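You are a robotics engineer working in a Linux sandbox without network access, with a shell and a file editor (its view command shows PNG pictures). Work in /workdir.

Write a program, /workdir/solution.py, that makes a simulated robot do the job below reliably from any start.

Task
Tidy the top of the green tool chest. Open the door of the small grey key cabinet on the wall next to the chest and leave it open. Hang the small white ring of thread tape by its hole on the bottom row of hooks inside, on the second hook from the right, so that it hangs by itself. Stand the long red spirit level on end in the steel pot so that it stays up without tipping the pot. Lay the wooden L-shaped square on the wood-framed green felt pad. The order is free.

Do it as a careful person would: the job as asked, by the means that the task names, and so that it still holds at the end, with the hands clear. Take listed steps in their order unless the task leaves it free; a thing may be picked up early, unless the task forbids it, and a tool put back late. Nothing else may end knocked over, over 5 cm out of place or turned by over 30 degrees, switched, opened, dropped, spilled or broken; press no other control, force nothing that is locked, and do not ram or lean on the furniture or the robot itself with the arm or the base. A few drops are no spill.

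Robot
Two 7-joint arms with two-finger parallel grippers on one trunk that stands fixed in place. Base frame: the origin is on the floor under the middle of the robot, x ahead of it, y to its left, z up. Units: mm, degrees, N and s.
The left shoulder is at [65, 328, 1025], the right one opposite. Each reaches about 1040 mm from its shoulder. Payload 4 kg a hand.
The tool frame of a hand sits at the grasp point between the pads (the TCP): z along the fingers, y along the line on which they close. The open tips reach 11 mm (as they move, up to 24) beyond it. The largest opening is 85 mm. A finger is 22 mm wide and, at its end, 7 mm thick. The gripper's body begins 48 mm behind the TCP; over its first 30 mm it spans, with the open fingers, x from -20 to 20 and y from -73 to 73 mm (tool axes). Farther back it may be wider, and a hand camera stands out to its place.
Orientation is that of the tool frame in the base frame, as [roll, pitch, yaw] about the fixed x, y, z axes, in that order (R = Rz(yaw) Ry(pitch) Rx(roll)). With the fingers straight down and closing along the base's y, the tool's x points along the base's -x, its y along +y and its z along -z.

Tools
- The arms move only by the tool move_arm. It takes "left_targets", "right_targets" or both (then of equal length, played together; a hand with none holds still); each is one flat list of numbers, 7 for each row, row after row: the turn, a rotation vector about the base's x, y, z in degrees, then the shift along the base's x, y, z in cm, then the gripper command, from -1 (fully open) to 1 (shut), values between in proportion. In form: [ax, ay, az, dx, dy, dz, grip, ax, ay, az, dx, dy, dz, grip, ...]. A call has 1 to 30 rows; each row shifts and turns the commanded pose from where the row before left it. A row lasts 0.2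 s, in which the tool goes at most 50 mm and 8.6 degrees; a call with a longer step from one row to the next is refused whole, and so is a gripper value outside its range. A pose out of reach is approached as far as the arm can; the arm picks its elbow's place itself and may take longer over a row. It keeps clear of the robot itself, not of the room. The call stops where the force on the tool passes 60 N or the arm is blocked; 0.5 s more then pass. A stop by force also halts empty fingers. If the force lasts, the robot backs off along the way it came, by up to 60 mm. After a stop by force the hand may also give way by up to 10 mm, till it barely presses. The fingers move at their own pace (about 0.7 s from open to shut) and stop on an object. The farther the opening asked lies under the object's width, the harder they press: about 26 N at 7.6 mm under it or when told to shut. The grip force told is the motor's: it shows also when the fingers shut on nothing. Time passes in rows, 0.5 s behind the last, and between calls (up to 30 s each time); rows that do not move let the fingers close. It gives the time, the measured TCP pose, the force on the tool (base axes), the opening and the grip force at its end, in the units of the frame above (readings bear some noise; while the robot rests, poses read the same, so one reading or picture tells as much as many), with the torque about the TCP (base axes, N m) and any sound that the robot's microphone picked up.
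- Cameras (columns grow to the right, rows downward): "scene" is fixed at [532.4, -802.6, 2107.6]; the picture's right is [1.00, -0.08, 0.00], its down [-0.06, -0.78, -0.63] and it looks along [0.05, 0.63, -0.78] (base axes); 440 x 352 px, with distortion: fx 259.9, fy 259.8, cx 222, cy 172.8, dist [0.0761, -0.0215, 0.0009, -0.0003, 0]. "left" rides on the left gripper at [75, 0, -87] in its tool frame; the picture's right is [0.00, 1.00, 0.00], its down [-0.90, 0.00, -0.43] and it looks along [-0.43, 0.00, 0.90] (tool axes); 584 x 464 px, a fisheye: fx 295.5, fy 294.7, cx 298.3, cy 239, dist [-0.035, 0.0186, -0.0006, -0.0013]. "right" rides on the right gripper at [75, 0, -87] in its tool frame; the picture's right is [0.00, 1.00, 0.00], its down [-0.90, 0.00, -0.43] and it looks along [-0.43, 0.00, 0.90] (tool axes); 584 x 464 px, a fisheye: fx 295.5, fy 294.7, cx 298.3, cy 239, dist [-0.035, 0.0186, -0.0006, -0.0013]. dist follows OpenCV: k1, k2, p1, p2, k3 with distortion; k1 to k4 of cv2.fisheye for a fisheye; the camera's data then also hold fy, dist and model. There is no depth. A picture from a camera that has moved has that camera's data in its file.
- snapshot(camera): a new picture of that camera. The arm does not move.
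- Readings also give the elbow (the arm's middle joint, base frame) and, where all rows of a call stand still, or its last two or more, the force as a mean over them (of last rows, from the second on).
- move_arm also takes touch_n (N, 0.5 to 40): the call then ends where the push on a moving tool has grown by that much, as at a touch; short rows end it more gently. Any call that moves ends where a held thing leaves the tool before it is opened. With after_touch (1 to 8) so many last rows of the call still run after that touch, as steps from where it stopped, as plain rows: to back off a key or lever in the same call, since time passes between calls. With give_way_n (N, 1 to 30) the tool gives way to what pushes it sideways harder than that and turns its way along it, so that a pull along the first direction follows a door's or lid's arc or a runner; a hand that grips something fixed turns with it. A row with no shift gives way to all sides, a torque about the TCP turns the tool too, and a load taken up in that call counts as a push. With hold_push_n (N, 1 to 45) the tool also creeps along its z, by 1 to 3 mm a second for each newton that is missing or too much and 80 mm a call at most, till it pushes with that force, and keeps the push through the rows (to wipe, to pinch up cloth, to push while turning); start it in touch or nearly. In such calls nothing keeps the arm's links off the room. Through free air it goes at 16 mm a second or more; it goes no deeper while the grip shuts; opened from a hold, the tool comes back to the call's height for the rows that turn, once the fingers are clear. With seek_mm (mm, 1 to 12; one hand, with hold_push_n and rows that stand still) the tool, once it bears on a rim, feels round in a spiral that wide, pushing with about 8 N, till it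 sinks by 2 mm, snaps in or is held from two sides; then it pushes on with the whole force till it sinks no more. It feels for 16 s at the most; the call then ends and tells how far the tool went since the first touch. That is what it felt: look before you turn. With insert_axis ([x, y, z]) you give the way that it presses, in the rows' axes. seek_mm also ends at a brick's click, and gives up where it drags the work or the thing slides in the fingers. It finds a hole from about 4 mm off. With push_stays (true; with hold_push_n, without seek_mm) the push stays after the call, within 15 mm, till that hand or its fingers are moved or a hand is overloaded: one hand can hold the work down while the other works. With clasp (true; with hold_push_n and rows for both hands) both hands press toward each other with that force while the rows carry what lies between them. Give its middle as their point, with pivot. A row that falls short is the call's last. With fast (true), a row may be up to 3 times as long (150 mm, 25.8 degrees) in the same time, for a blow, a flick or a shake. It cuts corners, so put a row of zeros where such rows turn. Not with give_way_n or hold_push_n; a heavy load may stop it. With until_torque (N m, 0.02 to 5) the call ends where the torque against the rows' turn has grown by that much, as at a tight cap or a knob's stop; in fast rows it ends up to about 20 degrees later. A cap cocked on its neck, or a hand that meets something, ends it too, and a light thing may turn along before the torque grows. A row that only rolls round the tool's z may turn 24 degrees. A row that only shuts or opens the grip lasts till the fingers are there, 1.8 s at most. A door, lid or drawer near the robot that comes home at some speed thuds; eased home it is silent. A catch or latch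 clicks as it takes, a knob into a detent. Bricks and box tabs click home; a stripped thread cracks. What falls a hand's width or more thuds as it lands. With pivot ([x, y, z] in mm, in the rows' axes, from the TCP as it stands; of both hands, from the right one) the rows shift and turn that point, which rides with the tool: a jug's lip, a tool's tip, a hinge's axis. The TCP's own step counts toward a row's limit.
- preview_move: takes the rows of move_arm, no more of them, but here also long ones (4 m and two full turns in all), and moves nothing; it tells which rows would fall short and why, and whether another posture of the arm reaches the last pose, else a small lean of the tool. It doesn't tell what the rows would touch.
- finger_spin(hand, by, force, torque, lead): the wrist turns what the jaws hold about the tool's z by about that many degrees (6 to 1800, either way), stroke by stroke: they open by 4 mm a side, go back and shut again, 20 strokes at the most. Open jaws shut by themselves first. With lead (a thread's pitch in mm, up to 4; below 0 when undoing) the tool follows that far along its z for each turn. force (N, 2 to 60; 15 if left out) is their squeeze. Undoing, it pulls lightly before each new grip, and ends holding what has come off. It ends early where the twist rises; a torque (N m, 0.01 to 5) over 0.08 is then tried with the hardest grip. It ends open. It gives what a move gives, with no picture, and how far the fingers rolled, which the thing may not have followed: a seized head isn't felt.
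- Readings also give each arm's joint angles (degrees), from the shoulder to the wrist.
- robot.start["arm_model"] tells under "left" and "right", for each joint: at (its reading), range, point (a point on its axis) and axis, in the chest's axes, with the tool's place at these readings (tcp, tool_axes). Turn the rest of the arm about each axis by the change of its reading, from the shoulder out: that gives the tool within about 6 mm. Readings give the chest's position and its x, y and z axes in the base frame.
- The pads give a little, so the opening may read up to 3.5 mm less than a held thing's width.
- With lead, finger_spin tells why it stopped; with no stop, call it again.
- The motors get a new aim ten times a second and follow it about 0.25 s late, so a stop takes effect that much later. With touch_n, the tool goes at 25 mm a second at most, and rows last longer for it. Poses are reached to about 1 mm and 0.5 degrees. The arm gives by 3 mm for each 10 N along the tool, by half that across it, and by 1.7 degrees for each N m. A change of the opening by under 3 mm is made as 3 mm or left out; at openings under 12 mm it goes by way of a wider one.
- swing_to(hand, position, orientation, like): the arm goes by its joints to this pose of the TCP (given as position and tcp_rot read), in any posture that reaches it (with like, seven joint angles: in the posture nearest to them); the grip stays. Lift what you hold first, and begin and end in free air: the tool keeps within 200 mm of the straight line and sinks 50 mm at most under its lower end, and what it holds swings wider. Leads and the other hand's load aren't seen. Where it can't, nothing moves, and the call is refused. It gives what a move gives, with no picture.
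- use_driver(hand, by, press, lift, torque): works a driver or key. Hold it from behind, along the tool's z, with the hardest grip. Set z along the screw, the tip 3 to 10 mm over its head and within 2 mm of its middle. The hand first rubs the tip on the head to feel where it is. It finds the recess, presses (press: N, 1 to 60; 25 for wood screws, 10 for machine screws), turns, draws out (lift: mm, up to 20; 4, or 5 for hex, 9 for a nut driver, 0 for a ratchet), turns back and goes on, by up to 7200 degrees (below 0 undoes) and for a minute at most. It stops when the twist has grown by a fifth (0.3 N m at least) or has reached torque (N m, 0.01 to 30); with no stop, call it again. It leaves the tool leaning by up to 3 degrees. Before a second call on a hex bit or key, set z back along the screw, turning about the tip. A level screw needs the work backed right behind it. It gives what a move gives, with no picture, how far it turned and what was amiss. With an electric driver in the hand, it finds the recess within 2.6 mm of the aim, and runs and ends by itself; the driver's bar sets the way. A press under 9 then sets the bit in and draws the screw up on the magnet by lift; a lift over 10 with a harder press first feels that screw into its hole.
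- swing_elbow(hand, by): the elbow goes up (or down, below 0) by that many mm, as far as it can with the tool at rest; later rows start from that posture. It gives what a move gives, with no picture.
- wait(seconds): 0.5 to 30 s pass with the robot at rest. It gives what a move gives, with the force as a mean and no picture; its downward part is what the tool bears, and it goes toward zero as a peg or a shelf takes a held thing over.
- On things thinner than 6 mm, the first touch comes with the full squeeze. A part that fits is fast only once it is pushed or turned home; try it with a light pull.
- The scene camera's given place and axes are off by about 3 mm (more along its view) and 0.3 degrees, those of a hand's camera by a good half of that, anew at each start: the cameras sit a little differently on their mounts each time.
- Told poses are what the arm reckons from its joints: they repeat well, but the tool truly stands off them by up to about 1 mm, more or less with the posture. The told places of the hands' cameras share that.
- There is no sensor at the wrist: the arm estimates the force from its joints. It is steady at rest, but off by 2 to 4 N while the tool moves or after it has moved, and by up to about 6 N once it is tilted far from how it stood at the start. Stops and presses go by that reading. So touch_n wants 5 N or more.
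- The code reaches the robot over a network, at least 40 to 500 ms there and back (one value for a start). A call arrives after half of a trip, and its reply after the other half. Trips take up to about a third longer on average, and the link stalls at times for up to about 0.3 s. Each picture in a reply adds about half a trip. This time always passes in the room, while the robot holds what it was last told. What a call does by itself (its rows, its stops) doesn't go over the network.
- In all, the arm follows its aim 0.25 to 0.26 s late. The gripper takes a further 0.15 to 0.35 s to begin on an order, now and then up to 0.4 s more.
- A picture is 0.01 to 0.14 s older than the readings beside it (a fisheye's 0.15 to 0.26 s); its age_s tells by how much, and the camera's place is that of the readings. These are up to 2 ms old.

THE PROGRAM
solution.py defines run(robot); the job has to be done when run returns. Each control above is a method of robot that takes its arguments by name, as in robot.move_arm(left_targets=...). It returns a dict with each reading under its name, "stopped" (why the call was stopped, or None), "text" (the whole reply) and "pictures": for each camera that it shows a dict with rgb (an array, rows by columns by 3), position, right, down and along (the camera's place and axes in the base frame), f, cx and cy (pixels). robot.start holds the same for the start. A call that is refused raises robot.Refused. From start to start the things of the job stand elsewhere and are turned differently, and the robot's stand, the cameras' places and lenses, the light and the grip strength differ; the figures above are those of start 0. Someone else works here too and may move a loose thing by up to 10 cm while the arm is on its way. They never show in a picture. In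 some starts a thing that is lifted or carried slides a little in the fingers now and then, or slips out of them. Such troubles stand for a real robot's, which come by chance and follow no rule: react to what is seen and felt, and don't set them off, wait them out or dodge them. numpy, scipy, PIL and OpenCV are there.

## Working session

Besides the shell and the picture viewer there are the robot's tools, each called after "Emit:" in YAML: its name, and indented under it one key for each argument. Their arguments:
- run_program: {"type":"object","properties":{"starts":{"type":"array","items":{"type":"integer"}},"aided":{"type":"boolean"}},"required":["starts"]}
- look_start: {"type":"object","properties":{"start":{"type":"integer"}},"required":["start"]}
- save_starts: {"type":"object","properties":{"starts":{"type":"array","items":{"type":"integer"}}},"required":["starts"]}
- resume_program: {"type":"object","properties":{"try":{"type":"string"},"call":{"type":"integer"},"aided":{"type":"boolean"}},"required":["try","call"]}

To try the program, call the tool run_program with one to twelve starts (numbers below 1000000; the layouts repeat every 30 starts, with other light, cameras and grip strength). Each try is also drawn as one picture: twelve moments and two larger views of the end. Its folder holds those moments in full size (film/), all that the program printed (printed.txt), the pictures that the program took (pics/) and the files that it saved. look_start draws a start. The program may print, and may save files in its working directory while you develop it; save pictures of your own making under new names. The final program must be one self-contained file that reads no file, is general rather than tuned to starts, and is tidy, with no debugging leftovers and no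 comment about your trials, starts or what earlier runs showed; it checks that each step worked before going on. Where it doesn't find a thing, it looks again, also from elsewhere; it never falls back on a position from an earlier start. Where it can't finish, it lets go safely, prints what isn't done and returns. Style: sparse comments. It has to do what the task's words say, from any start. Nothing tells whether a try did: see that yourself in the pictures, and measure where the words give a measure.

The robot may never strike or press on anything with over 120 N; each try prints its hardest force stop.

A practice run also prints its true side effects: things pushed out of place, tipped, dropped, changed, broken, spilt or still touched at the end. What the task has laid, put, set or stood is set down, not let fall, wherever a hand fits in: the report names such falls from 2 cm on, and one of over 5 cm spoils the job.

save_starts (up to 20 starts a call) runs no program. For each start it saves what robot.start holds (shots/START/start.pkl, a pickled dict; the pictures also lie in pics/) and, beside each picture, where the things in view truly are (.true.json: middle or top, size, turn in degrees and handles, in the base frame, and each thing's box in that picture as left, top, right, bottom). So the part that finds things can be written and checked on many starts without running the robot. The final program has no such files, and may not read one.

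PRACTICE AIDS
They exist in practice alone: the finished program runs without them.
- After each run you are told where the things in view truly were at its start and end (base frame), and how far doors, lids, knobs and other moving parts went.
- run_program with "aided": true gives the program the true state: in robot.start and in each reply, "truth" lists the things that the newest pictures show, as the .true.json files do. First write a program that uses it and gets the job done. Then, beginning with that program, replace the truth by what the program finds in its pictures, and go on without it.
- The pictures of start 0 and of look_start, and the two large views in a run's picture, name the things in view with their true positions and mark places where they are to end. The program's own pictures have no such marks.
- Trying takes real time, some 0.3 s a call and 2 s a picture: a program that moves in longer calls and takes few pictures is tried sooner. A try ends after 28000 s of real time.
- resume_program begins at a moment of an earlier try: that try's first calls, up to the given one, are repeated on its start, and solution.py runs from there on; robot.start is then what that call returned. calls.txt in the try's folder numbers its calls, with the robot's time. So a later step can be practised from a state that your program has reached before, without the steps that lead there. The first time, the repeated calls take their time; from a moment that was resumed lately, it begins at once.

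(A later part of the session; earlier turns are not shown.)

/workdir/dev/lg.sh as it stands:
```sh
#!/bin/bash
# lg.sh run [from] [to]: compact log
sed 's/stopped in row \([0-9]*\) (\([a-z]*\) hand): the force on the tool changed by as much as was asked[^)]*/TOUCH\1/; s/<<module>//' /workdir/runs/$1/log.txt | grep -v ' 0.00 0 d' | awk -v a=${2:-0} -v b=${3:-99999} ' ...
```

```bash
cd /workdir; for s in 27 4; do echo == $s; dev/lg.sh 015_start$s | grep -E 'TRUE held|grip [tsl]|measure_grip|check_|PRINT|lower|release' | cut -c1-220; done
```

```text
== 27
[ 95.3 c40]     TRUE held tape in tool [-6.7  0.  16.7] [ 638. -644. 1037.] {'yaw': 0.0, 'tilt': 0, 'foot_top_z': [1029.0, 1045.0]}
[ 95.3 c40]     fit TAPE measure_grip<take 0.84 51 d [-0.9  0.6 -4.6] [ 1.3  1.8 -0. ]
[ 95.3 c40]   grip tape [-10.4  -0.   19.3] [-150.3  -34.3  -45.4]
[108.8 c48]     TRUE held tape in tool [-7.   0.5 16.7] [ 793. -422. 1382.] {'yaw': 92.0, 'tilt': 92, 'foot_top_z': [1344.0, 1419.0]}
[108.8 c48]     fit TAPE measure_grip<hang_tape 0.79 49 d [-0.2  0.4  1.1] [-0.   2.6 -1. ]
[108.8 c48]   grip tape [-9.5 -0.  19.9] [-147.8  -36.2  -46.8]
[112.1 c51]     TRUE held tape in tool [-6.7  0.3 16.5] [ 855. -422. 1381.] {'yaw': 94.0, 'tilt': 94, 'foot_top_z': [1343.0, 1419.0]}
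[112.1 c51]     fit TAPE measure_grip<hang_tape 0.77 48 d [-0.7  0.1  0.2] [ 0.   1.8 -0.6]
[112.1 c51]   grip tape [-8.8 -0.  19.7] [-146.1  -37.5  -47.9]
[119.3 c54]   mv r grip<release 3 [0. 0. 0.] p [ 875.2 -425.6 1367.8] F [-1.4 -1.3 -0.8] o 65.7 
[121.8 c55]   mv r release<hang_tape 9 [-98.6   0.1   0.9] p [ 775.9 -425.2 1368.7] F [ 0.7  2.5 -3.6] o 66.0 
[122.9 c57]     fit TAPE check_tape<hang_tape 0.78 59 d [3.6 0.2 4. ] [-0.   8.9  1.3]
[151.3 c72]     TRUE held square in tool [-13.   45.   14.9] [ 252. -645. 1039.] {'yaw': -88.0, 'tilt': 1, 'foot_top_z': [1029.0, 1049.0]}
[151.3 c72]     fit SQUARE measure_grip<take 0.88 63 d [-0.   0.6 -2.5] [-0.6 -0.   0. ]
[151.3 c72]   grip square [-14.1  45.   16.1] [-180.    35.6 -180. ]
[163.4 c78]     TRUE held square in tool [-12.9  45.5  14.2] [ 641. -790. 1104.] {'yaw': 180.0, 'tilt': 1, 'foot_top_z': [1093.0, 1114.0]}
[163.4 c78]     fit SQUARE measure_grip<lay_square 0.99 69 d [-1.2  0.   0.4] [-0.  -1.6 -0. ]
[163.4 c78]   grip square [-14.8  45.   15.2] [-180.   34. -180.]
[166.6 c80]   mv r lower<lay_square 1 [ -0.5  -0.  -18.6] p [ 682.5 -743.9 1014. ] F [ 1.8  2.3 -0.7] o 30.0 
[170.1 c81]   mv r lower<lay_square 17 [  0.4  -1.  -16.1] p [ 682.4 -745.6 1006.6] F [1.7 2.  0.8] o 30.0 TOUCH14
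[171.9 c82]   mv r grip<release 3 [0. 0. 0.] p [ 682.5 -745.6 1006.6] F [1.9 2.2 1.2] o 62.4 
[175.5 c83]   mv r release<lay_square 11 [-34.7   0.6 116.1] p [ 648.2 -745.1 1122. ] F [-1.6  0.9  0.3] o 62.4 
[176.7 c85]     fit SQUARE check_square<lay_square 0.96 123 d [ 0.9 -0.6 -0.3] [-0.2  0.1 -0. ]
[196.0 c98]     TRUE held level in tool [ 3.  -0.2  6.6] [ 355. -760. 1055.] {'yaw': 0.0, 'tilt': 0, 'foot_top_z': [1028.0, 1082.0]}
[196.0 c98]     fit LEVEL measure_grip<take 1.00 34 d [-1.4  0.  -5.9] [-0.   1.5 -0. ]
[196.0 c98]   grip level [-1.4  0.   6.6] [-90.   -1.5   0. ]
[222.7 c109]     TRUE held level in tool [ 8.6 -1.1  8.6] [ 393. -630. 1327.] {'yaw': 91.0, 'tilt': 90, 'foot_top_z': [1102.0, 1552.0]}
[222.7 c109]     fit LEVEL measure_grip<stand_level 0.97 91 d [-2.  -2.3 -9.8] [-0.  0.  0.]
[222.7 c109]   grip level [ 8.3  0.  10. ] [-90.   -1.6  -0. ]
[225.1 c112]     TRUE held level in tool [9.2 0.1 8.9] [ 396. -629. 1336.] {'yaw': -83.0, 'tilt': 90, 'foot_top_z': [1111.0, 1562.0]}
[225.1 c112]     fit LEVEL measure_grip<stand_level 1.00 84 d [-0.2 -0.3  0.6] [ 0.1 -0.1  0. ]
[225.1 c112]   grip level [ 7.7  0.  10.3] [-90.   -1.5  -0. ]
[235.2 c115]   mv r lower<stand_level 5 [   0.9    1.3 -105.8] p [ 402.6 -621.6 1202.8] F [-1.3 -1.5 -5.3] o 22.0 
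[237.1 c116]   mv r lower<stand_level 16 [ -0.3  -0.4 -15.8] p [ 402.6 -621.3 1200.8] F [-1.6 -1.  -5.2] o 22.0 TOUCH6
[238.8 c117]   mv r lower<stand_level 14 [ -0.3  -0.7 -13.8] p [ 402.7 -621.5 1199.2] F [-1.2 -1.  -4.6] o 22.0 TOUCH5
[241.0 c118]   mv r grip<release 3 [0. 0. 0.] p [ 402.9 -621.5 1199.5] F [-0.5 -1.2 -2.2] o 85.2 
[243.7 c119]   mv r release<stand_level 10 [70.  83.7  0.3] p [ 472.1 -537.5 1199.3] F [ 1.  -1.3 -1.7] o 85.2 
[244.8 c121]     fit POT check_level<stand_level 0.95 35 d [0.8 0.2 0. ] [0. 0. 0.]
[244.8 c121]     fit LEVEL check_level<stand_level 0.90 94 d [ 2.6 -2.3 -3.3] [0.4 0.4 1.3]
[244.8 c121]     fit LEVEL check_level<stand_level 0.90 94 d [ 2.5 -2.2 -3.3] [-2.5 -3.2  1.2]
[244.8 c121]     fit LEVEL check_level<stand_level 0.90 94 d [ 2.8 -2.4 -3.3] [3.3 3.9 1.3]
[244.8 c121] PRINT The job is done.
== 4
[ 91.2 c41]     TRUE held tape in tool [-2.2  0.4 16.8] [ 697. -612. 1042.] {'yaw': 0.0, 'tilt': 0, 'foot_top_z': [1034.0, 1050.0]}
[ 91.2 c41]     fit TAPE measure_grip<take 0.80 56 d [-1.  -0.2 -4.5] [-0.6  2.6 -0. ]
[ 91.2 c41]   grip tape [-5.7  0.  20.8] [175.1 -22.2  12.8]
[101.7 c46]     TRUE held tape in tool [-2.6 -0.7 17.1] [ 843. -369. 1381.] {'yaw': 93.0, 'tilt': 89, 'foot_top_z': [1353.0, 1409.0]}
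[101.7 c46]     fit TAPE measure_grip<hang_tape 0.66 46 d [ 2.5  0.1 -0. ] [-0.  -0.5 -2.7]
[101.7 c46]     fit TAPE measure_grip<hang_tape 0.14 8 d [ 6.9  3.9 -0.7] [-0.  -0.3 -2. ]
[101.7 c46]     fit TAPE measure_grip<hang_tape 0.14 8 d [ 4.5  1.  -0.2] [-0.  -0.  -0.2]
[101.7 c46]     fit TAPE measure_grip<hang_tape 0.17 10 d [-18.5   5.9  -1. ] [-0.  -0.  -0.1]
[101.7 c46]     fit TAPE measure_grip<hang_tape 0.12 7 d [ 0.  -0.5  0.1] [-0.  -0.  -0.2]
[101.7 c46]     fit TAPE measure_grip<hang_tape 0.13 8 d [-1.  -3.8  0.7] [0.  0.  0.2]
[101.7 c46]     fit TAPE measure_grip<hang_tape 0.69 48 d [-2.5 10.3 -1.8] [-0.  -1.5 -8.6]
[101.7 c46]     fit TAPE measure_grip<hang_tape 0.64 45 d [-2.8  6.3 -1.1] [ -0.1  -2.9 -16.7]
[101.7 c46]     fit TAPE measure_grip<hang_tape 0.27 19 d [ 4.6  7.1 -1.3] [0.  0.2 1. ]
[101.7 c46]     fit TAPE measure_grip<hang_tape 0.69 43 d [-9.9 10.6 -1.8] [-0.  -0.4 -2.4]
[101.7 c46]     fit TAPE measure_grip<hang_tape 0.68 46 d [-11.4   6.4  -1.1] [-0.  -1.5 -8.8]
[101.7 c46]     fit TAPE measure_grip<hang_tape 0.69 48 d [-11.3   2.4  -0.4] [ -0.1  -3.2 -18.1]
[101.7 c46]     fit TAPE measure_grip<hang_tape 0.07 4 d [ 5.6 -7.2  1.2] [-0.  -0.4 -2.5]
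[101.7 c46]     fit TAPE measure_grip<hang_tape 0.65 44 d [11.   6.6 -1.2] [0.  0.7 4.2]
[101.7 c46]     fit TAPE measure_grip<hang_tape 0.69 48 d [10.1  2.1 -0.4] [-0.  -1.1 -6.4]
[101.7 c46]     fit TAPE measure_grip<hang_tape 0.60 42 d [10.6 -2.4  0.4] [ -0.1  -2.7 -15.3]
[101.7 c46]     fit TAPE measure_grip<hang_tape 0.69 43 d [ 4.9  6.2 -1.1] [0.  0.7 3.9]
[101.7 c46]     fit TAPE measure_grip<hang_tape 0.66 46 d [ 2.9  2.5 -0.4] [0.  0.5 2.8]
[101.7 c46]     fit TAPE measure_grip<hang_tape 0.69 48 d [ 1.4 -1.9  0.3] [-0.  -1.2 -6.8]
[101.7 c46]     fit TAPE measure_grip<hang_tape 0.64 45 d [ 2.2 -6.3  1.1] [ -0.1  -2.9 -16.6]
[101.7 c46]     fit TAPE measure_grip<hang_tape 0.71 44 d [-4.   2.2 -0.4] [0.  0.6 3.6]
[101.7 c46]     fit TAPE measure_grip<hang_tape 0.69 43 d [-5.  -1.8  0.3] [-0.  -0.  -0.1]
[101.7 c46]     fit TAPE measure_grip<hang_tape 0.69 48 d [-6.4 -6.2  1.1] [-0.  -1.4 -8.2]
[101.7 c46]     fit TAPE measure_grip<hang_tape 0.18 14 d [ 0.4 -5.8  1. ] [0.  0.8 4.8]
[101.7 c46]     fit TAPE measure_grip<hang_tape 0.71 44 d [18.8 -2.1  0.3] [0.  1.6 9.1]
[101.7 c46]     fit TAPE measure_grip<hang_tape 0.70 49 d [15.4 -5.7  1. ] [0.  1.1 6. ]
[101.7 c46]     fit TAPE measure_grip<hang_tape 0.63 44 d [ 14.5 -10.4   1.8] [-0.  -0.9 -5.1]
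[101.7 c46]     fit TAPE measure_grip<hang_tape 0.61 43 d [ 15.1 -14.7   2.5] [ -0.   -2.5 -14.3]
[101.7 c46]     fit TAPE measure_grip<hang_tape 0.71 44 d [10.2 -6.2  1.1] [0.  1.1 6.4]
[101.7 c46]     fit TAPE measure_grip<hang_tape 0.66 46 d [ 7.5 -9.9  1.7] [0.  0.7 4.2]
[101.7 c46]     fit TAPE measure_grip<hang_tape 0.29 21 d [-4.8 -9.3  1.7] [-0.  -0.2 -0.9]
[101.7 c46]     fit TAPE measure_grip<hang_tape 0.69 43 d [  1.1 -10.2   1.8] [0.  0.8 4.6]
[101.7 c46]     fit TAPE measure_grip<hang_tape 0.09 7 d [11.8  3.4 -0.6] [-0.  -0.1 -0.8]
[101.7 c46]   grip tape [-5.6  0.  21.9] [174.9 -23.1  12.9]
[105.5 c49]     TRUE held tape in tool [-2.6 -0.7 17.1] [ 904. -371. 1381.] {'yaw': 94.0, 'tilt': 90, 'foot_top_z': [1353.0, 1409.0]}
[105.5 c49]     fit TAPE measure_grip<hang_tape 0.60 37 d [-1.9 -0.9  0.2] [ 0.  -0.7 -4. ]
[105.5 c49]     fit TAPE measure_grip<hang_tape 0.17 10 d [ 8.   3.7 -0.6] [ 0.  -0.4 -2.4]
[105.5 c49]     fit TAPE measure_grip<hang_tape 0.11 8 d [ 5.2  1.7 -0.3] [-0.   0.   0.3]
[105.5 c49]     fit TAPE measure_grip<hang_tape 0.11 8 d [ 0.8  0.1 -0. ] [-0.   0.1  0.7]
[105.5 c49]     fit TAPE measure_grip<hang_tape 0.61 42 d [ 7.2  7.8 -1.3] [ 0. -1. -6.]
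[105.5 c49]     fit TAPE measure_grip<hang_tape 0.18 11 d [ 2.  -0.9  0.2] [ 0.  -0.1 -0.3]
[105.5 c49]     fit TAPE measure_grip<hang_tape 0.17 11 d [ 1.3 -4.2  0.7] [-0.   0.2  0.9]
[105.5 c49]     fit TAPE measure_grip<hang_tape 0.53 33 d [-6.5  9.4 -1.7] [ 0.  -1.2 -6.6]
[105.5 c49]     fit TAPE measure_grip<hang_tape 0.44 31 d [-5.4  5.6 -1. ] [ 0.  -1.2 -7. ]
[105.5 c49]     fit TAPE measure_grip<hang_tape 0.36 24 d [ 0.7  7.  -1.2] [ 0.  -0.3 -1.5]
[105.5 c49]     fit TAPE measure_grip<hang_tape 0.60 37 d [-14.9   9.6  -1.7] [ 0.  -0.5 -2.6]
[105.5 c49]     fit TAPE measure_grip<hang_tape 0.56 39 d [-11.2   5.2  -0.9] [ 0.  -1.4 -8.1]
[105.5 c49]     fit TAPE measure_grip<hang_tape 0.55 37 d [-11.9   1.7  -0.3] [  0.1  -2.7 -15.8]
[105.5 c49]     fit TAPE measure_grip<hang_tape 0.24 14 d [-3.6  8.6 -1.5] [-0.   0.4  2.2]
[105.5 c49]     fit TAPE measure_grip<hang_tape 0.61 38 d [ 7.1  5.3 -0.9] [ 0.  -0.3 -1.5]
[105.5 c49]     fit TAPE measure_grip<hang_tape 0.55 34 d [ 6.   1.2 -0.2] [ 0.  -1.  -5.6]
[105.5 c49]     fit TAPE measure_grip<hang_tape 0.39 27 d [ 8.  -2.2  0.4] [  0.   -1.8 -10.5]
[105.5 c49]     fit TAPE measure_grip<hang_tape 0.55 34 d [-2.1  5.6 -1. ] [-0.   0.5  2.6]
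[105.5 c49]     fit TAPE measure_grip<hang_tape 0.61 38 d [-1.4  1.2 -0.2] [ 0.  -0.3 -1.7]
[105.5 c49]     fit TAPE measure_grip<hang_tape 0.56 39 d [-1.  -3.3  0.6] [ 0.  -1.6 -9.1]
[105.5 c49]     fit TAPE measure_grip<hang_tape 0.40 28 d [-0.4 -6.2  1.1] [  0.   -2.  -11.3]
[105.5 c49]     fit TAPE measure_grip<hang_tape 0.61 38 d [-9.7  1.6 -0.3] [-0.   0.7  4. ]
[105.5 c49]     fit TAPE measure_grip<hang_tape 0.61 38 d [-9.9 -2.9  0.5] [ 0.  -0.3 -2. ]
[105.5 c49]     fit TAPE measure_grip<hang_tape 0.63 39 d [-8.  -6.8  1.2] [ 0.  -0.7 -3.8]
[105.5 c49]     fit TAPE measure_grip<hang_tape 0.22 17 d [ 1.3 -7.9  1.4] [-0.   0.5  2.6]
[105.5 c49]     fit TAPE measure_grip<hang_tape 0.59 36 d [ 9.8 -2.9  0.5] [ 0.  -0.2 -1. ]
[105.5 c49]     fit TAPE measure_grip<hang_tape 0.61 38 d [11.9 -6.9  1.2] [-0.   0.1  0.3]
[105.5 c49]     fit TAPE measure_grip<hang_tape 0.53 37 d [ 12.2 -11.6   2.1] [ 0.  -1.6 -9.2]
[105.5 c49]     fit TAPE measure_grip<hang_tape 0.38 27 d [  0.4 -10.3   1.8] [ 0.  -0.4 -2.4]
[105.5 c49]     fit TAPE measure_grip<hang_tape 0.56 35 d [ 2.7 -6.9  1.2] [-0.   0.3  1.9]
[105.5 c49]     fit TAPE measure_grip<hang_tape 0.61 38 d [  3.4 -11.1   1.9] [ 0.  -0.  -0.2]
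[105.5 c49]     fit TAPE measure_grip<hang_tape 0.14 10 d [ 7.6  5.8 -1. ] [-0.   0.4  2.1]
[105.5 c49]     fit TAPE measure_grip<hang_tape 0.12 9 d [10.1  0.2  0. ] [ 0.  -0.3 -1.6]
[105.5 c49]     fit TAPE measure_grip<hang_tape 0.56 35 d [ -5.1 -10.9   1.9] [-0.   0.7  3.8]
[105.5 c49]     fit TAPE measure_grip<hang_tape 0.14 10 d [ 2.7  5.7 -1. ] [-0.   0.2  0.9]
[105.5 c49]     fit TAPE measure_grip<hang_tape 0.17 12 d [ 0.3  1.6 -0.3] [-0.   0.1  0.6]
[105.5 c49]     fit TAPE measure_grip<hang_tape 0.12 9 d [ 2.4 -3.5  0.6] [ 0.  -0.6 -3.6]
[105.5 c49]   grip tape [-7.4 -0.  22.2] [178.   -9.5  12. ]
[108.5 c52]     TRUE held tape in tool [-2.7 -0.  17.3] [ 904. -368. 1381.] {'yaw': 80.0, 'tilt': 92, 'foot_top_z': [1352.0, 1409.0]}
[108.5 c52]     fit TAPE measure_grip<hang_tape 0.57 40 d [-2.1  1.7 -0.3] [ -0.   -2.4 -13. ]
[108.5 c52]     fit TAPE measure_grip<hang_tape 0.47 31 d [ 6.2  8.1 -1.5] [-0.  -0.7 -3.6]
[108.5 c52]     fit TAPE measure_grip<hang_tape 0.15 12 d [ 1.   1.4 -0.3] [0.  0.  0.2]
[108.5 c52]     fit TAPE measure_grip<hang_tape 0.49 34 d [-1.8 10.6 -1.9] [-0.  -0.1 -0.7]
[108.5 c52]     fit TAPE measure_grip<hang_tape 0.50 33 d [-2.6  5.9 -1.1] [-0.  -0.9 -5.2]
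[108.5 c52]     fit TAPE measure_grip<hang_tape 0.18 15 d [ 0.6 -4.8  0.9] [-0.  -0.2 -1.1]
[108.5 c52]     fit TAPE measure_grip<hang_tape 0.56 39 d [-10.   15.4  -2.8] [-0.  -1.2 -6.6]
[108.5 c52]     fit TAPE measure_grip<hang_tape 0.50 35 d [-11.4  10.   -1.8] [ -0.   -3.1 -17.2]
[108.5 c52]     fit TAPE measure_grip<hang_tape 0.40 28 d [-11.2   4.2  -0.8] [ -0.   -3.1 -17.2]
[108.5 c52]     fit TAPE measure_grip<hang_tape 0.31 22 d [ 3.2  6.5 -1.2] [0.  0.1 0.4]
[108.5 c52]     fit TAPE measure_grip<hang_tape 0.54 38 d [ 6.5  1.4 -0.3] [ -0.   -2.9 -15.9]
[108.5 c52]     fit TAPE measure_grip<hang_tape 0.41 29 d [ 8.5 -4.8  0.9] [ -0.   -3.5 -19.2]
[108.5 c52]     fit TAPE measure_grip<hang_tape 0.55 34 d [-0.3  8.6 -1.6] [-0.  -0.5 -2.9]
[108.5 c52]     fit TAPE measure_grip<hang_tape 0.48 30 d [-2.3  5.3 -1. ] [-0.  -0.6 -3.1]
[108.5 c52]     fit TAPE measure_grip<hang_tape 0.51 36 d [-2.  -1.1  0.2] [ -0.   -3.  -16.8]
[108.5 c52]     fit TAPE measure_grip<hang_tape 0.41 29 d [-0.7 -6.8  1.2] [ -0.   -3.4 -18.7]
[108.5 c52]     fit TAPE measure_grip<hang_tape 0.56 35 d [-9.2  6.7 -1.2] [-0.  -0.4 -2. ]
[108.5 c52]     fit TAPE measure_grip<hang_tape 0.60 42 d [-9.1  2.3 -0.4] [-0.  -1.2 -6.7]
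[108.5 c52]     fit TAPE measure_grip<hang_tape 0.49 34 d [-10.2  -3.2   0.6] [ -0.   -3.  -16.6]
[108.5 c52]     fit TAPE measure_grip<hang_tape 0.24 18 d [ 4.9 -2.8  0.5] [ 0.   2.4 13. ]
[108.5 c52]     fit TAPE measure_grip<hang_tape 0.55 34 d [10.5 -2.6  0.5] [-0.  -0.5 -2.8]
[108.5 c52]     fit TAPE measure_grip<hang_tape 0.53 37 d [ 8.7 -6.4  1.2] [-0.  -1.4 -7.9]
[108.5 c52]     fit TAPE measure_grip<hang_tape 0.51 36 d [  8.1 -11.9   2.1] [ -0.   -3.3 -18.2]
[108.5 c52]     fit TAPE measure_grip<hang_tape 0.15 11 d [ 7.1 -4.2  0.8] [ 0.   3.1 17.1]
[108.5 c52]     fit TAPE measure_grip<hang_tape 0.60 37 d [ 1.5 -4.6  0.8] [-0.  -0.4 -2. ]
[108.5 c52]     fit TAPE measure_grip<hang_tape 0.53 37 d [-0.5 -8.4  1.5] [-0.  -1.4 -7.9]
[108.5 c52]     fit TAPE measure_grip<hang_tape 0.55 34 d [-7.5 -6.5  1.2] [-0.  -0.3 -1.4]
[108.5 c52]     fit TAPE measure_grip<hang_tape 0.09 7 d [ 0.4  1.9 -0.3] [-0.  -0.1 -0.7]
[108.5 c52]   grip tape [-6.2 -0.  22.6] [174.9 -23.   12.9]
[111.5 c55]     TRUE held tape in tool [-2.3  0.1 16.8] [ 903. -371. 1382.] {'yaw': 94.0, 'tilt': 89, 'foot_top_z': [1353.0, 1410.0]}
[111.5 c55]     fit TAPE measure_grip<hang_tape 0.56 35 d [-1.3 -0.8  0.1] [-0.  -0.9 -5. ]
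[111.5 c55]     fit TAPE measure_grip<hang_tape 0.15 9 d [ 7.6  4.5 -0.8] [-0.  -0.3 -1.8]
[111.5 c55]     fit TAPE measure_grip<hang_tape 0.09 6 d [ 5.7  1.6 -0.3] [-0.  -0.1 -0.8]
[111.5 c55]     fit TAPE measure_grip<hang_tape 0.12 8 d [ 0.5  0.2 -0. ] [0.  0.1 0.4]
[111.5 c55]     fit TAPE measure_grip<hang_tape 0.58 40 d [ 6.8  7.8 -1.4] [-0.  -1.2 -6.6]
[111.5 c55]     fit TAPE measure_grip<hang_tape 0.18 11 d [ 1.4 -0.2  0. ] [0.  0.  0.1]
[111.5 c55]     fit TAPE measure_grip<hang_tape 0.17 11 d [ 0.5 -3.6  0.6] [0.  0.1 0.6]
[111.5 c55]     fit TAPE measure_grip<hang_tape 0.53 33 d [-6.2  9.3 -1.6] [-0.  -1.5 -8.5]
[111.5 c55]     fit TAPE measure_grip<hang_tape 0.44 31 d [-5.6  5.5 -0.9] [-0.  -1.2 -6.8]
[111.5 c55]     fit TAPE measure_grip<hang_tape 0.34 23 d [ 0.3  7.7 -1.3] [-0.  -0.2 -1.2]
[111.5 c55]     fit TAPE measure_grip<hang_tape 0.56 35 d [-14.4   9.9  -1.7] [-0.  -0.6 -3.3]
[111.5 c55]     fit TAPE measure_grip<hang_tape 0.55 34 d [-13.5   5.5  -0.9] [-0.  -1.2 -7.1]
[111.5 c55]     fit TAPE measure_grip<hang_tape 0.57 40 d [-9.8  0.7 -0.1] [ -0.   -3.3 -18.9]
[111.5 c55]     fit TAPE measure_grip<hang_tape 0.58 36 d [ 7.6  5.6 -1. ] [-0.  -0.3 -1.8]
[111.5 c55]     fit TAPE measure_grip<hang_tape 0.56 35 d [ 6.3  1.3 -0.2] [-0. -1. -6.]
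[111.5 c55]     fit TAPE measure_grip<hang_tape 0.37 26 d [ 6.8 -2.   0.3] [-0.  -1.7 -9.5]
[111.5 c55]     fit TAPE measure_grip<hang_tape 0.60 37 d [-0.7  6.2 -1.1] [0.  0.6 3.3]
[111.5 c55]     fit TAPE measure_grip<hang_tape 0.58 36 d [-1.   1.6 -0.3] [-0.  -0.3 -1.9]
[111.5 c55]     fit TAPE measure_grip<hang_tape 0.56 38 d [-0.8 -3.2  0.6] [-0.  -1.4 -8. ]
[111.5 c55]     fit TAPE measure_grip<hang_tape 0.43 30 d [-0.9 -6.   1.1] [ -0.   -2.  -11.7]
[111.5 c55]     fit TAPE measure_grip<hang_tape 0.60 37 d [-8.7  2.2 -0.4] [0.  0.6 3.3]
[111.5 c55]     fit TAPE measure_grip<hang_tape 0.56 35 d [-9.5 -2.5  0.5] [-0.  -0.4 -2.1]
[111.5 c55]     fit TAPE measure_grip<hang_tape 0.57 39 d [-8.5 -7.3  1.3] [-0.  -1.3 -7.4]
[111.5 c55]     fit TAPE measure_grip<hang_tape 0.23 17 d [ 1.3 -7.9  1.4] [0.  0.4 2.2]
[111.5 c55]     fit TAPE measure_grip<hang_tape 0.58 36 d [11.4 -2.3  0.4] [0.  0.2 1.2]
[111.5 c55]     fit TAPE measure_grip<hang_tape 0.61 38 d [12.5 -6.7  1.1] [-0.  -0.  -0.1]
[111.5 c55]     fit TAPE measure_grip<hang_tape 0.52 36 d [ 11.9 -11.4   2. ] [-0.  -1.7 -9.8]
[111.5 c55]     fit TAPE measure_grip<hang_tape 0.47 33 d [ 12.1 -13.6   2.4] [-0.  -1.7 -9.9]
[111.5 c55]     fit TAPE measure_grip<hang_tape 0.58 36 d [ 4.3 -6.3  1.1] [0.  0.6 3.3]
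[111.5 c55]     fit TAPE measure_grip<hang_tape 0.58 36 d [  4.  -10.8   1.9] [-0.  -0.1 -0.8]
[111.5 c55]     fit TAPE measure_grip<hang_tape 0.13 9 d [ 7.3  6.  -1.1] [0.  0.4 2.5]
[111.5 c55]     fit TAPE measure_grip<hang_tape 0.09 7 d [ 9.1  0.8 -0.2] [-0.  -0.6 -3.4]
[111.5 c55]     fit TAPE measure_grip<hang_tape 0.60 37 d [ -4.  -10.3   1.8] [0.  0.7 4. ]
[111.5 c55]     fit TAPE measure_grip<hang_tape 0.14 10 d [ 1.9  6.3 -1.1] [0.  0.1 0.8]
[111.5 c55]     fit TAPE measure_grip<hang_tape 0.14 10 d [ 0.6  1.9 -0.3] [0.  0.1 0.8]
[111.5 c55]     fit TAPE measure_grip<hang_tape 0.11 8 d [ 1.8 -3.3  0.6] [-0.  -0.6 -3.7]
[111.5 c55]   grip tape [-6.2 -0.  20.3] [173.1 -29.9  13.7]
[111.5 c55] PRINT hang_tape: the right arm has no room for its next move
[115.4 c58]     TRUE held tape in tool [-2.1  0.1 16.3] [ 841. -371. 1383.] {'yaw': 101.0, 'tilt': 92, 'foot_top_z': [1348.0, 1418.0]}
[115.4 c58]     fit TAPE measure_grip<hang_tape 0.71 50 d [1.6 1.7 0.3] [-0.  -1.   5.7]
[115.4 c58]   grip tape [-5.6 -0.  22.5] [174.6 -24.3  13. ]
[118.6 c61]     TRUE held tape in tool [-2.2  0.1 17.1] [ 903. -371. 1382.] {'yaw': 95.0, 'tilt': 91, 'foot_top_z': [1346.0, 1417.0]}
[118.6 c61]     fit TAPE measure_grip<hang_tape 0.73 51 d [-1.1  0.4  0.1] [-0.  -0.3  1.4]
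[118.6 c61]   grip tape [-4.7 -0.  21.7] [174.9 -22.9  12.9]
[125.4 c64]   mv r grip<release 3 [0. 0. 0.] p [ 922.2 -375.4 1375.5] F [ 0.3 -2.8 -0.6] o 66.5 
[127.8 c65]   mv r release<hang_tape 9 [-98.   -0.5   0. ] p [ 824.1 -376.4 1375.7] F [ 0.1 -2.   0.3] o 66.5 
[128.8 c67]     fit TAPE check_tape<hang_tape 1.00 81 d [ 5.3 -1.   0.9] [-0.   3.2 -0.9]
[152.4 c81]     TRUE held square in tool [-16.5  45.7  11.1] [ 299. -567. 1040.] {'yaw': 178.0, 'tilt': 0, 'foot_top_z': [1031.0, 1049.0]}
[152.4 c81]     fit SQUARE measure_grip<take 0.70 26 d [ 0.   0.5 -0. ] [-0.6  0.  -0. ]
[152.4 c81]   grip square [-17.8  45.   10.7] [145.6  -0.   90. ]
[163.2 c87]     TRUE held square in tool [-17.2  45.6  10.8] [ 694. -740. 1102.] {'yaw': -90.0, 'tilt': 1, 'foot_top_z': [1092.0, 1112.0]}
[163.2 c87]     fit SQUARE measure_grip<lay_square 0.76 28 d [-0.4 -0.  -0.6] [-0.  -0.6  0. ]
[163.2 c87]   grip square [-18.4  45.   11. ] [146.2  -0.   90. ]
[166.2 c89]   mv r lower<lay_square 1 [ -0.4  -0.1 -19.4] p [ 738.3 -693.8 1011.2] F [ 0.1 -2.1 -0.3] o 29.9 
[169.5 c90]   mv r lower<lay_square 16 [  0.8   0.1 -15.1] p [ 738.6 -694.  1005.8] F [-1.1 -2.  -0.5] o 29.9 TOUCH14
[171.3 c91]   mv r grip<release 3 [0. 0. 0.] p [ 738.5 -694.  1005.8] F [-0.6 -1.9 -1. ] o 62.3 
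[174.2 c92]   mv r release<lay_square 11 [-34.3   0.2 115.1] p [ 704.  -693.6 1121.4] F [-1.  -1.6 -0.2] o 62.3 
[175.3 c94]     fit SQUARE check_square<lay_square 0.63 59 d [ 0.2  4.4 -0.2] [ 0.1  0.3 -0.3]
[192.1 c106]     TRUE held level in tool [ 2.8 -0.1  0.2] [ 405. -709. 1061.] {'yaw': 0.0, 'tilt': 1, 'foot_top_z': [1033.0, 1089.0]}
[192.1 c106]     fit LEVEL measure_grip<take 1.00 34 d [-1.1 -0.   0.3] [ 0.  -0.3 -0. ]
[192.1 c106]   grip level [-1.1  0.   1.7] [-90.    0.3   0. ]
[214.3 c115]     TRUE held level in tool [2.7 0.9 0.4] [ 605. -560. 1341.] {'yaw': -138.0, 'tilt': 90, 'foot_top_z': [1116.0, 1566.0]}
[214.3 c115]     fit LEVEL measure_grip<stand_level 1.00 79 d [-1.1 -0.6  5.6] [ 0. -0.  0.]
[214.3 c115]   grip level [4.5 0.  0.5] [-90.    0.3  -0. ]
[216.4 c118]     TRUE held level in tool [2.8 0.4 0.2] [ 607. -561. 1335.] {'yaw': -149.0, 'tilt': 90, 'foot_top_z': [1110.0, 1560.0]}
[216.4 c118]     fit LEVEL measure_grip<stand_level 1.00 82 d [-0.1 -0.1  0.1] [-0.   0.1 -0. ]
[216.4 c118]   grip level [4.6 0.  0.3] [-90.    0.2  -0. ]
[225.9 c121]   mv r lower<stand_level 5 [  -0.2   -0.  -106.5] p [ 606.5 -560.6 1189.9] F [ 0.7 -1.9 -4.2] o 22.1 
[228.1 c122]   mv r lower<stand_level 16 [ -0.2   0.1 -15.5] p [ 606.6 -560.1 1186.5] F [ 0.4 -2.2 -2. ] o 22.1 TOUCH8
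[230.1 c123]   mv r grip<release 3 [0. 0. 0.] p [ 606.4 -560.1 1186.3] F [ 0.1 -1.6  1. ] o 84.9 
[232.7 c124]   mv r release<stand_level 10 [-95.4 -55.4  -1.5] p [ 511.  -615.2 1185.5] F [ 0.1 -0.9 -0.1] o 84.9 
[233.8 c126]     fit POT check_level<stand_level 0.97 37 d [ 0.6 -0.1  0.1] [0. 0. 0.]
[233.8 c126]     fit LEVEL check_level<stand_level 0.98 95 d [ 1.4 -3.9 -2.5] [ 0.1  0.1 -5.6]
[233.8 c126]     fit LEVEL check_level<stand_level 0.98 95 d [ 1.4 -4.  -2.5] [ 4.2  2.3 -5.6]
[233.8 c126]     fit LEVEL check_level<stand_level 0.88 89 d [ 1.7 -3.7 -2.7] [-3.9 -2.2 -2.1]
[233.8 c126] PRINT The job is done.
```

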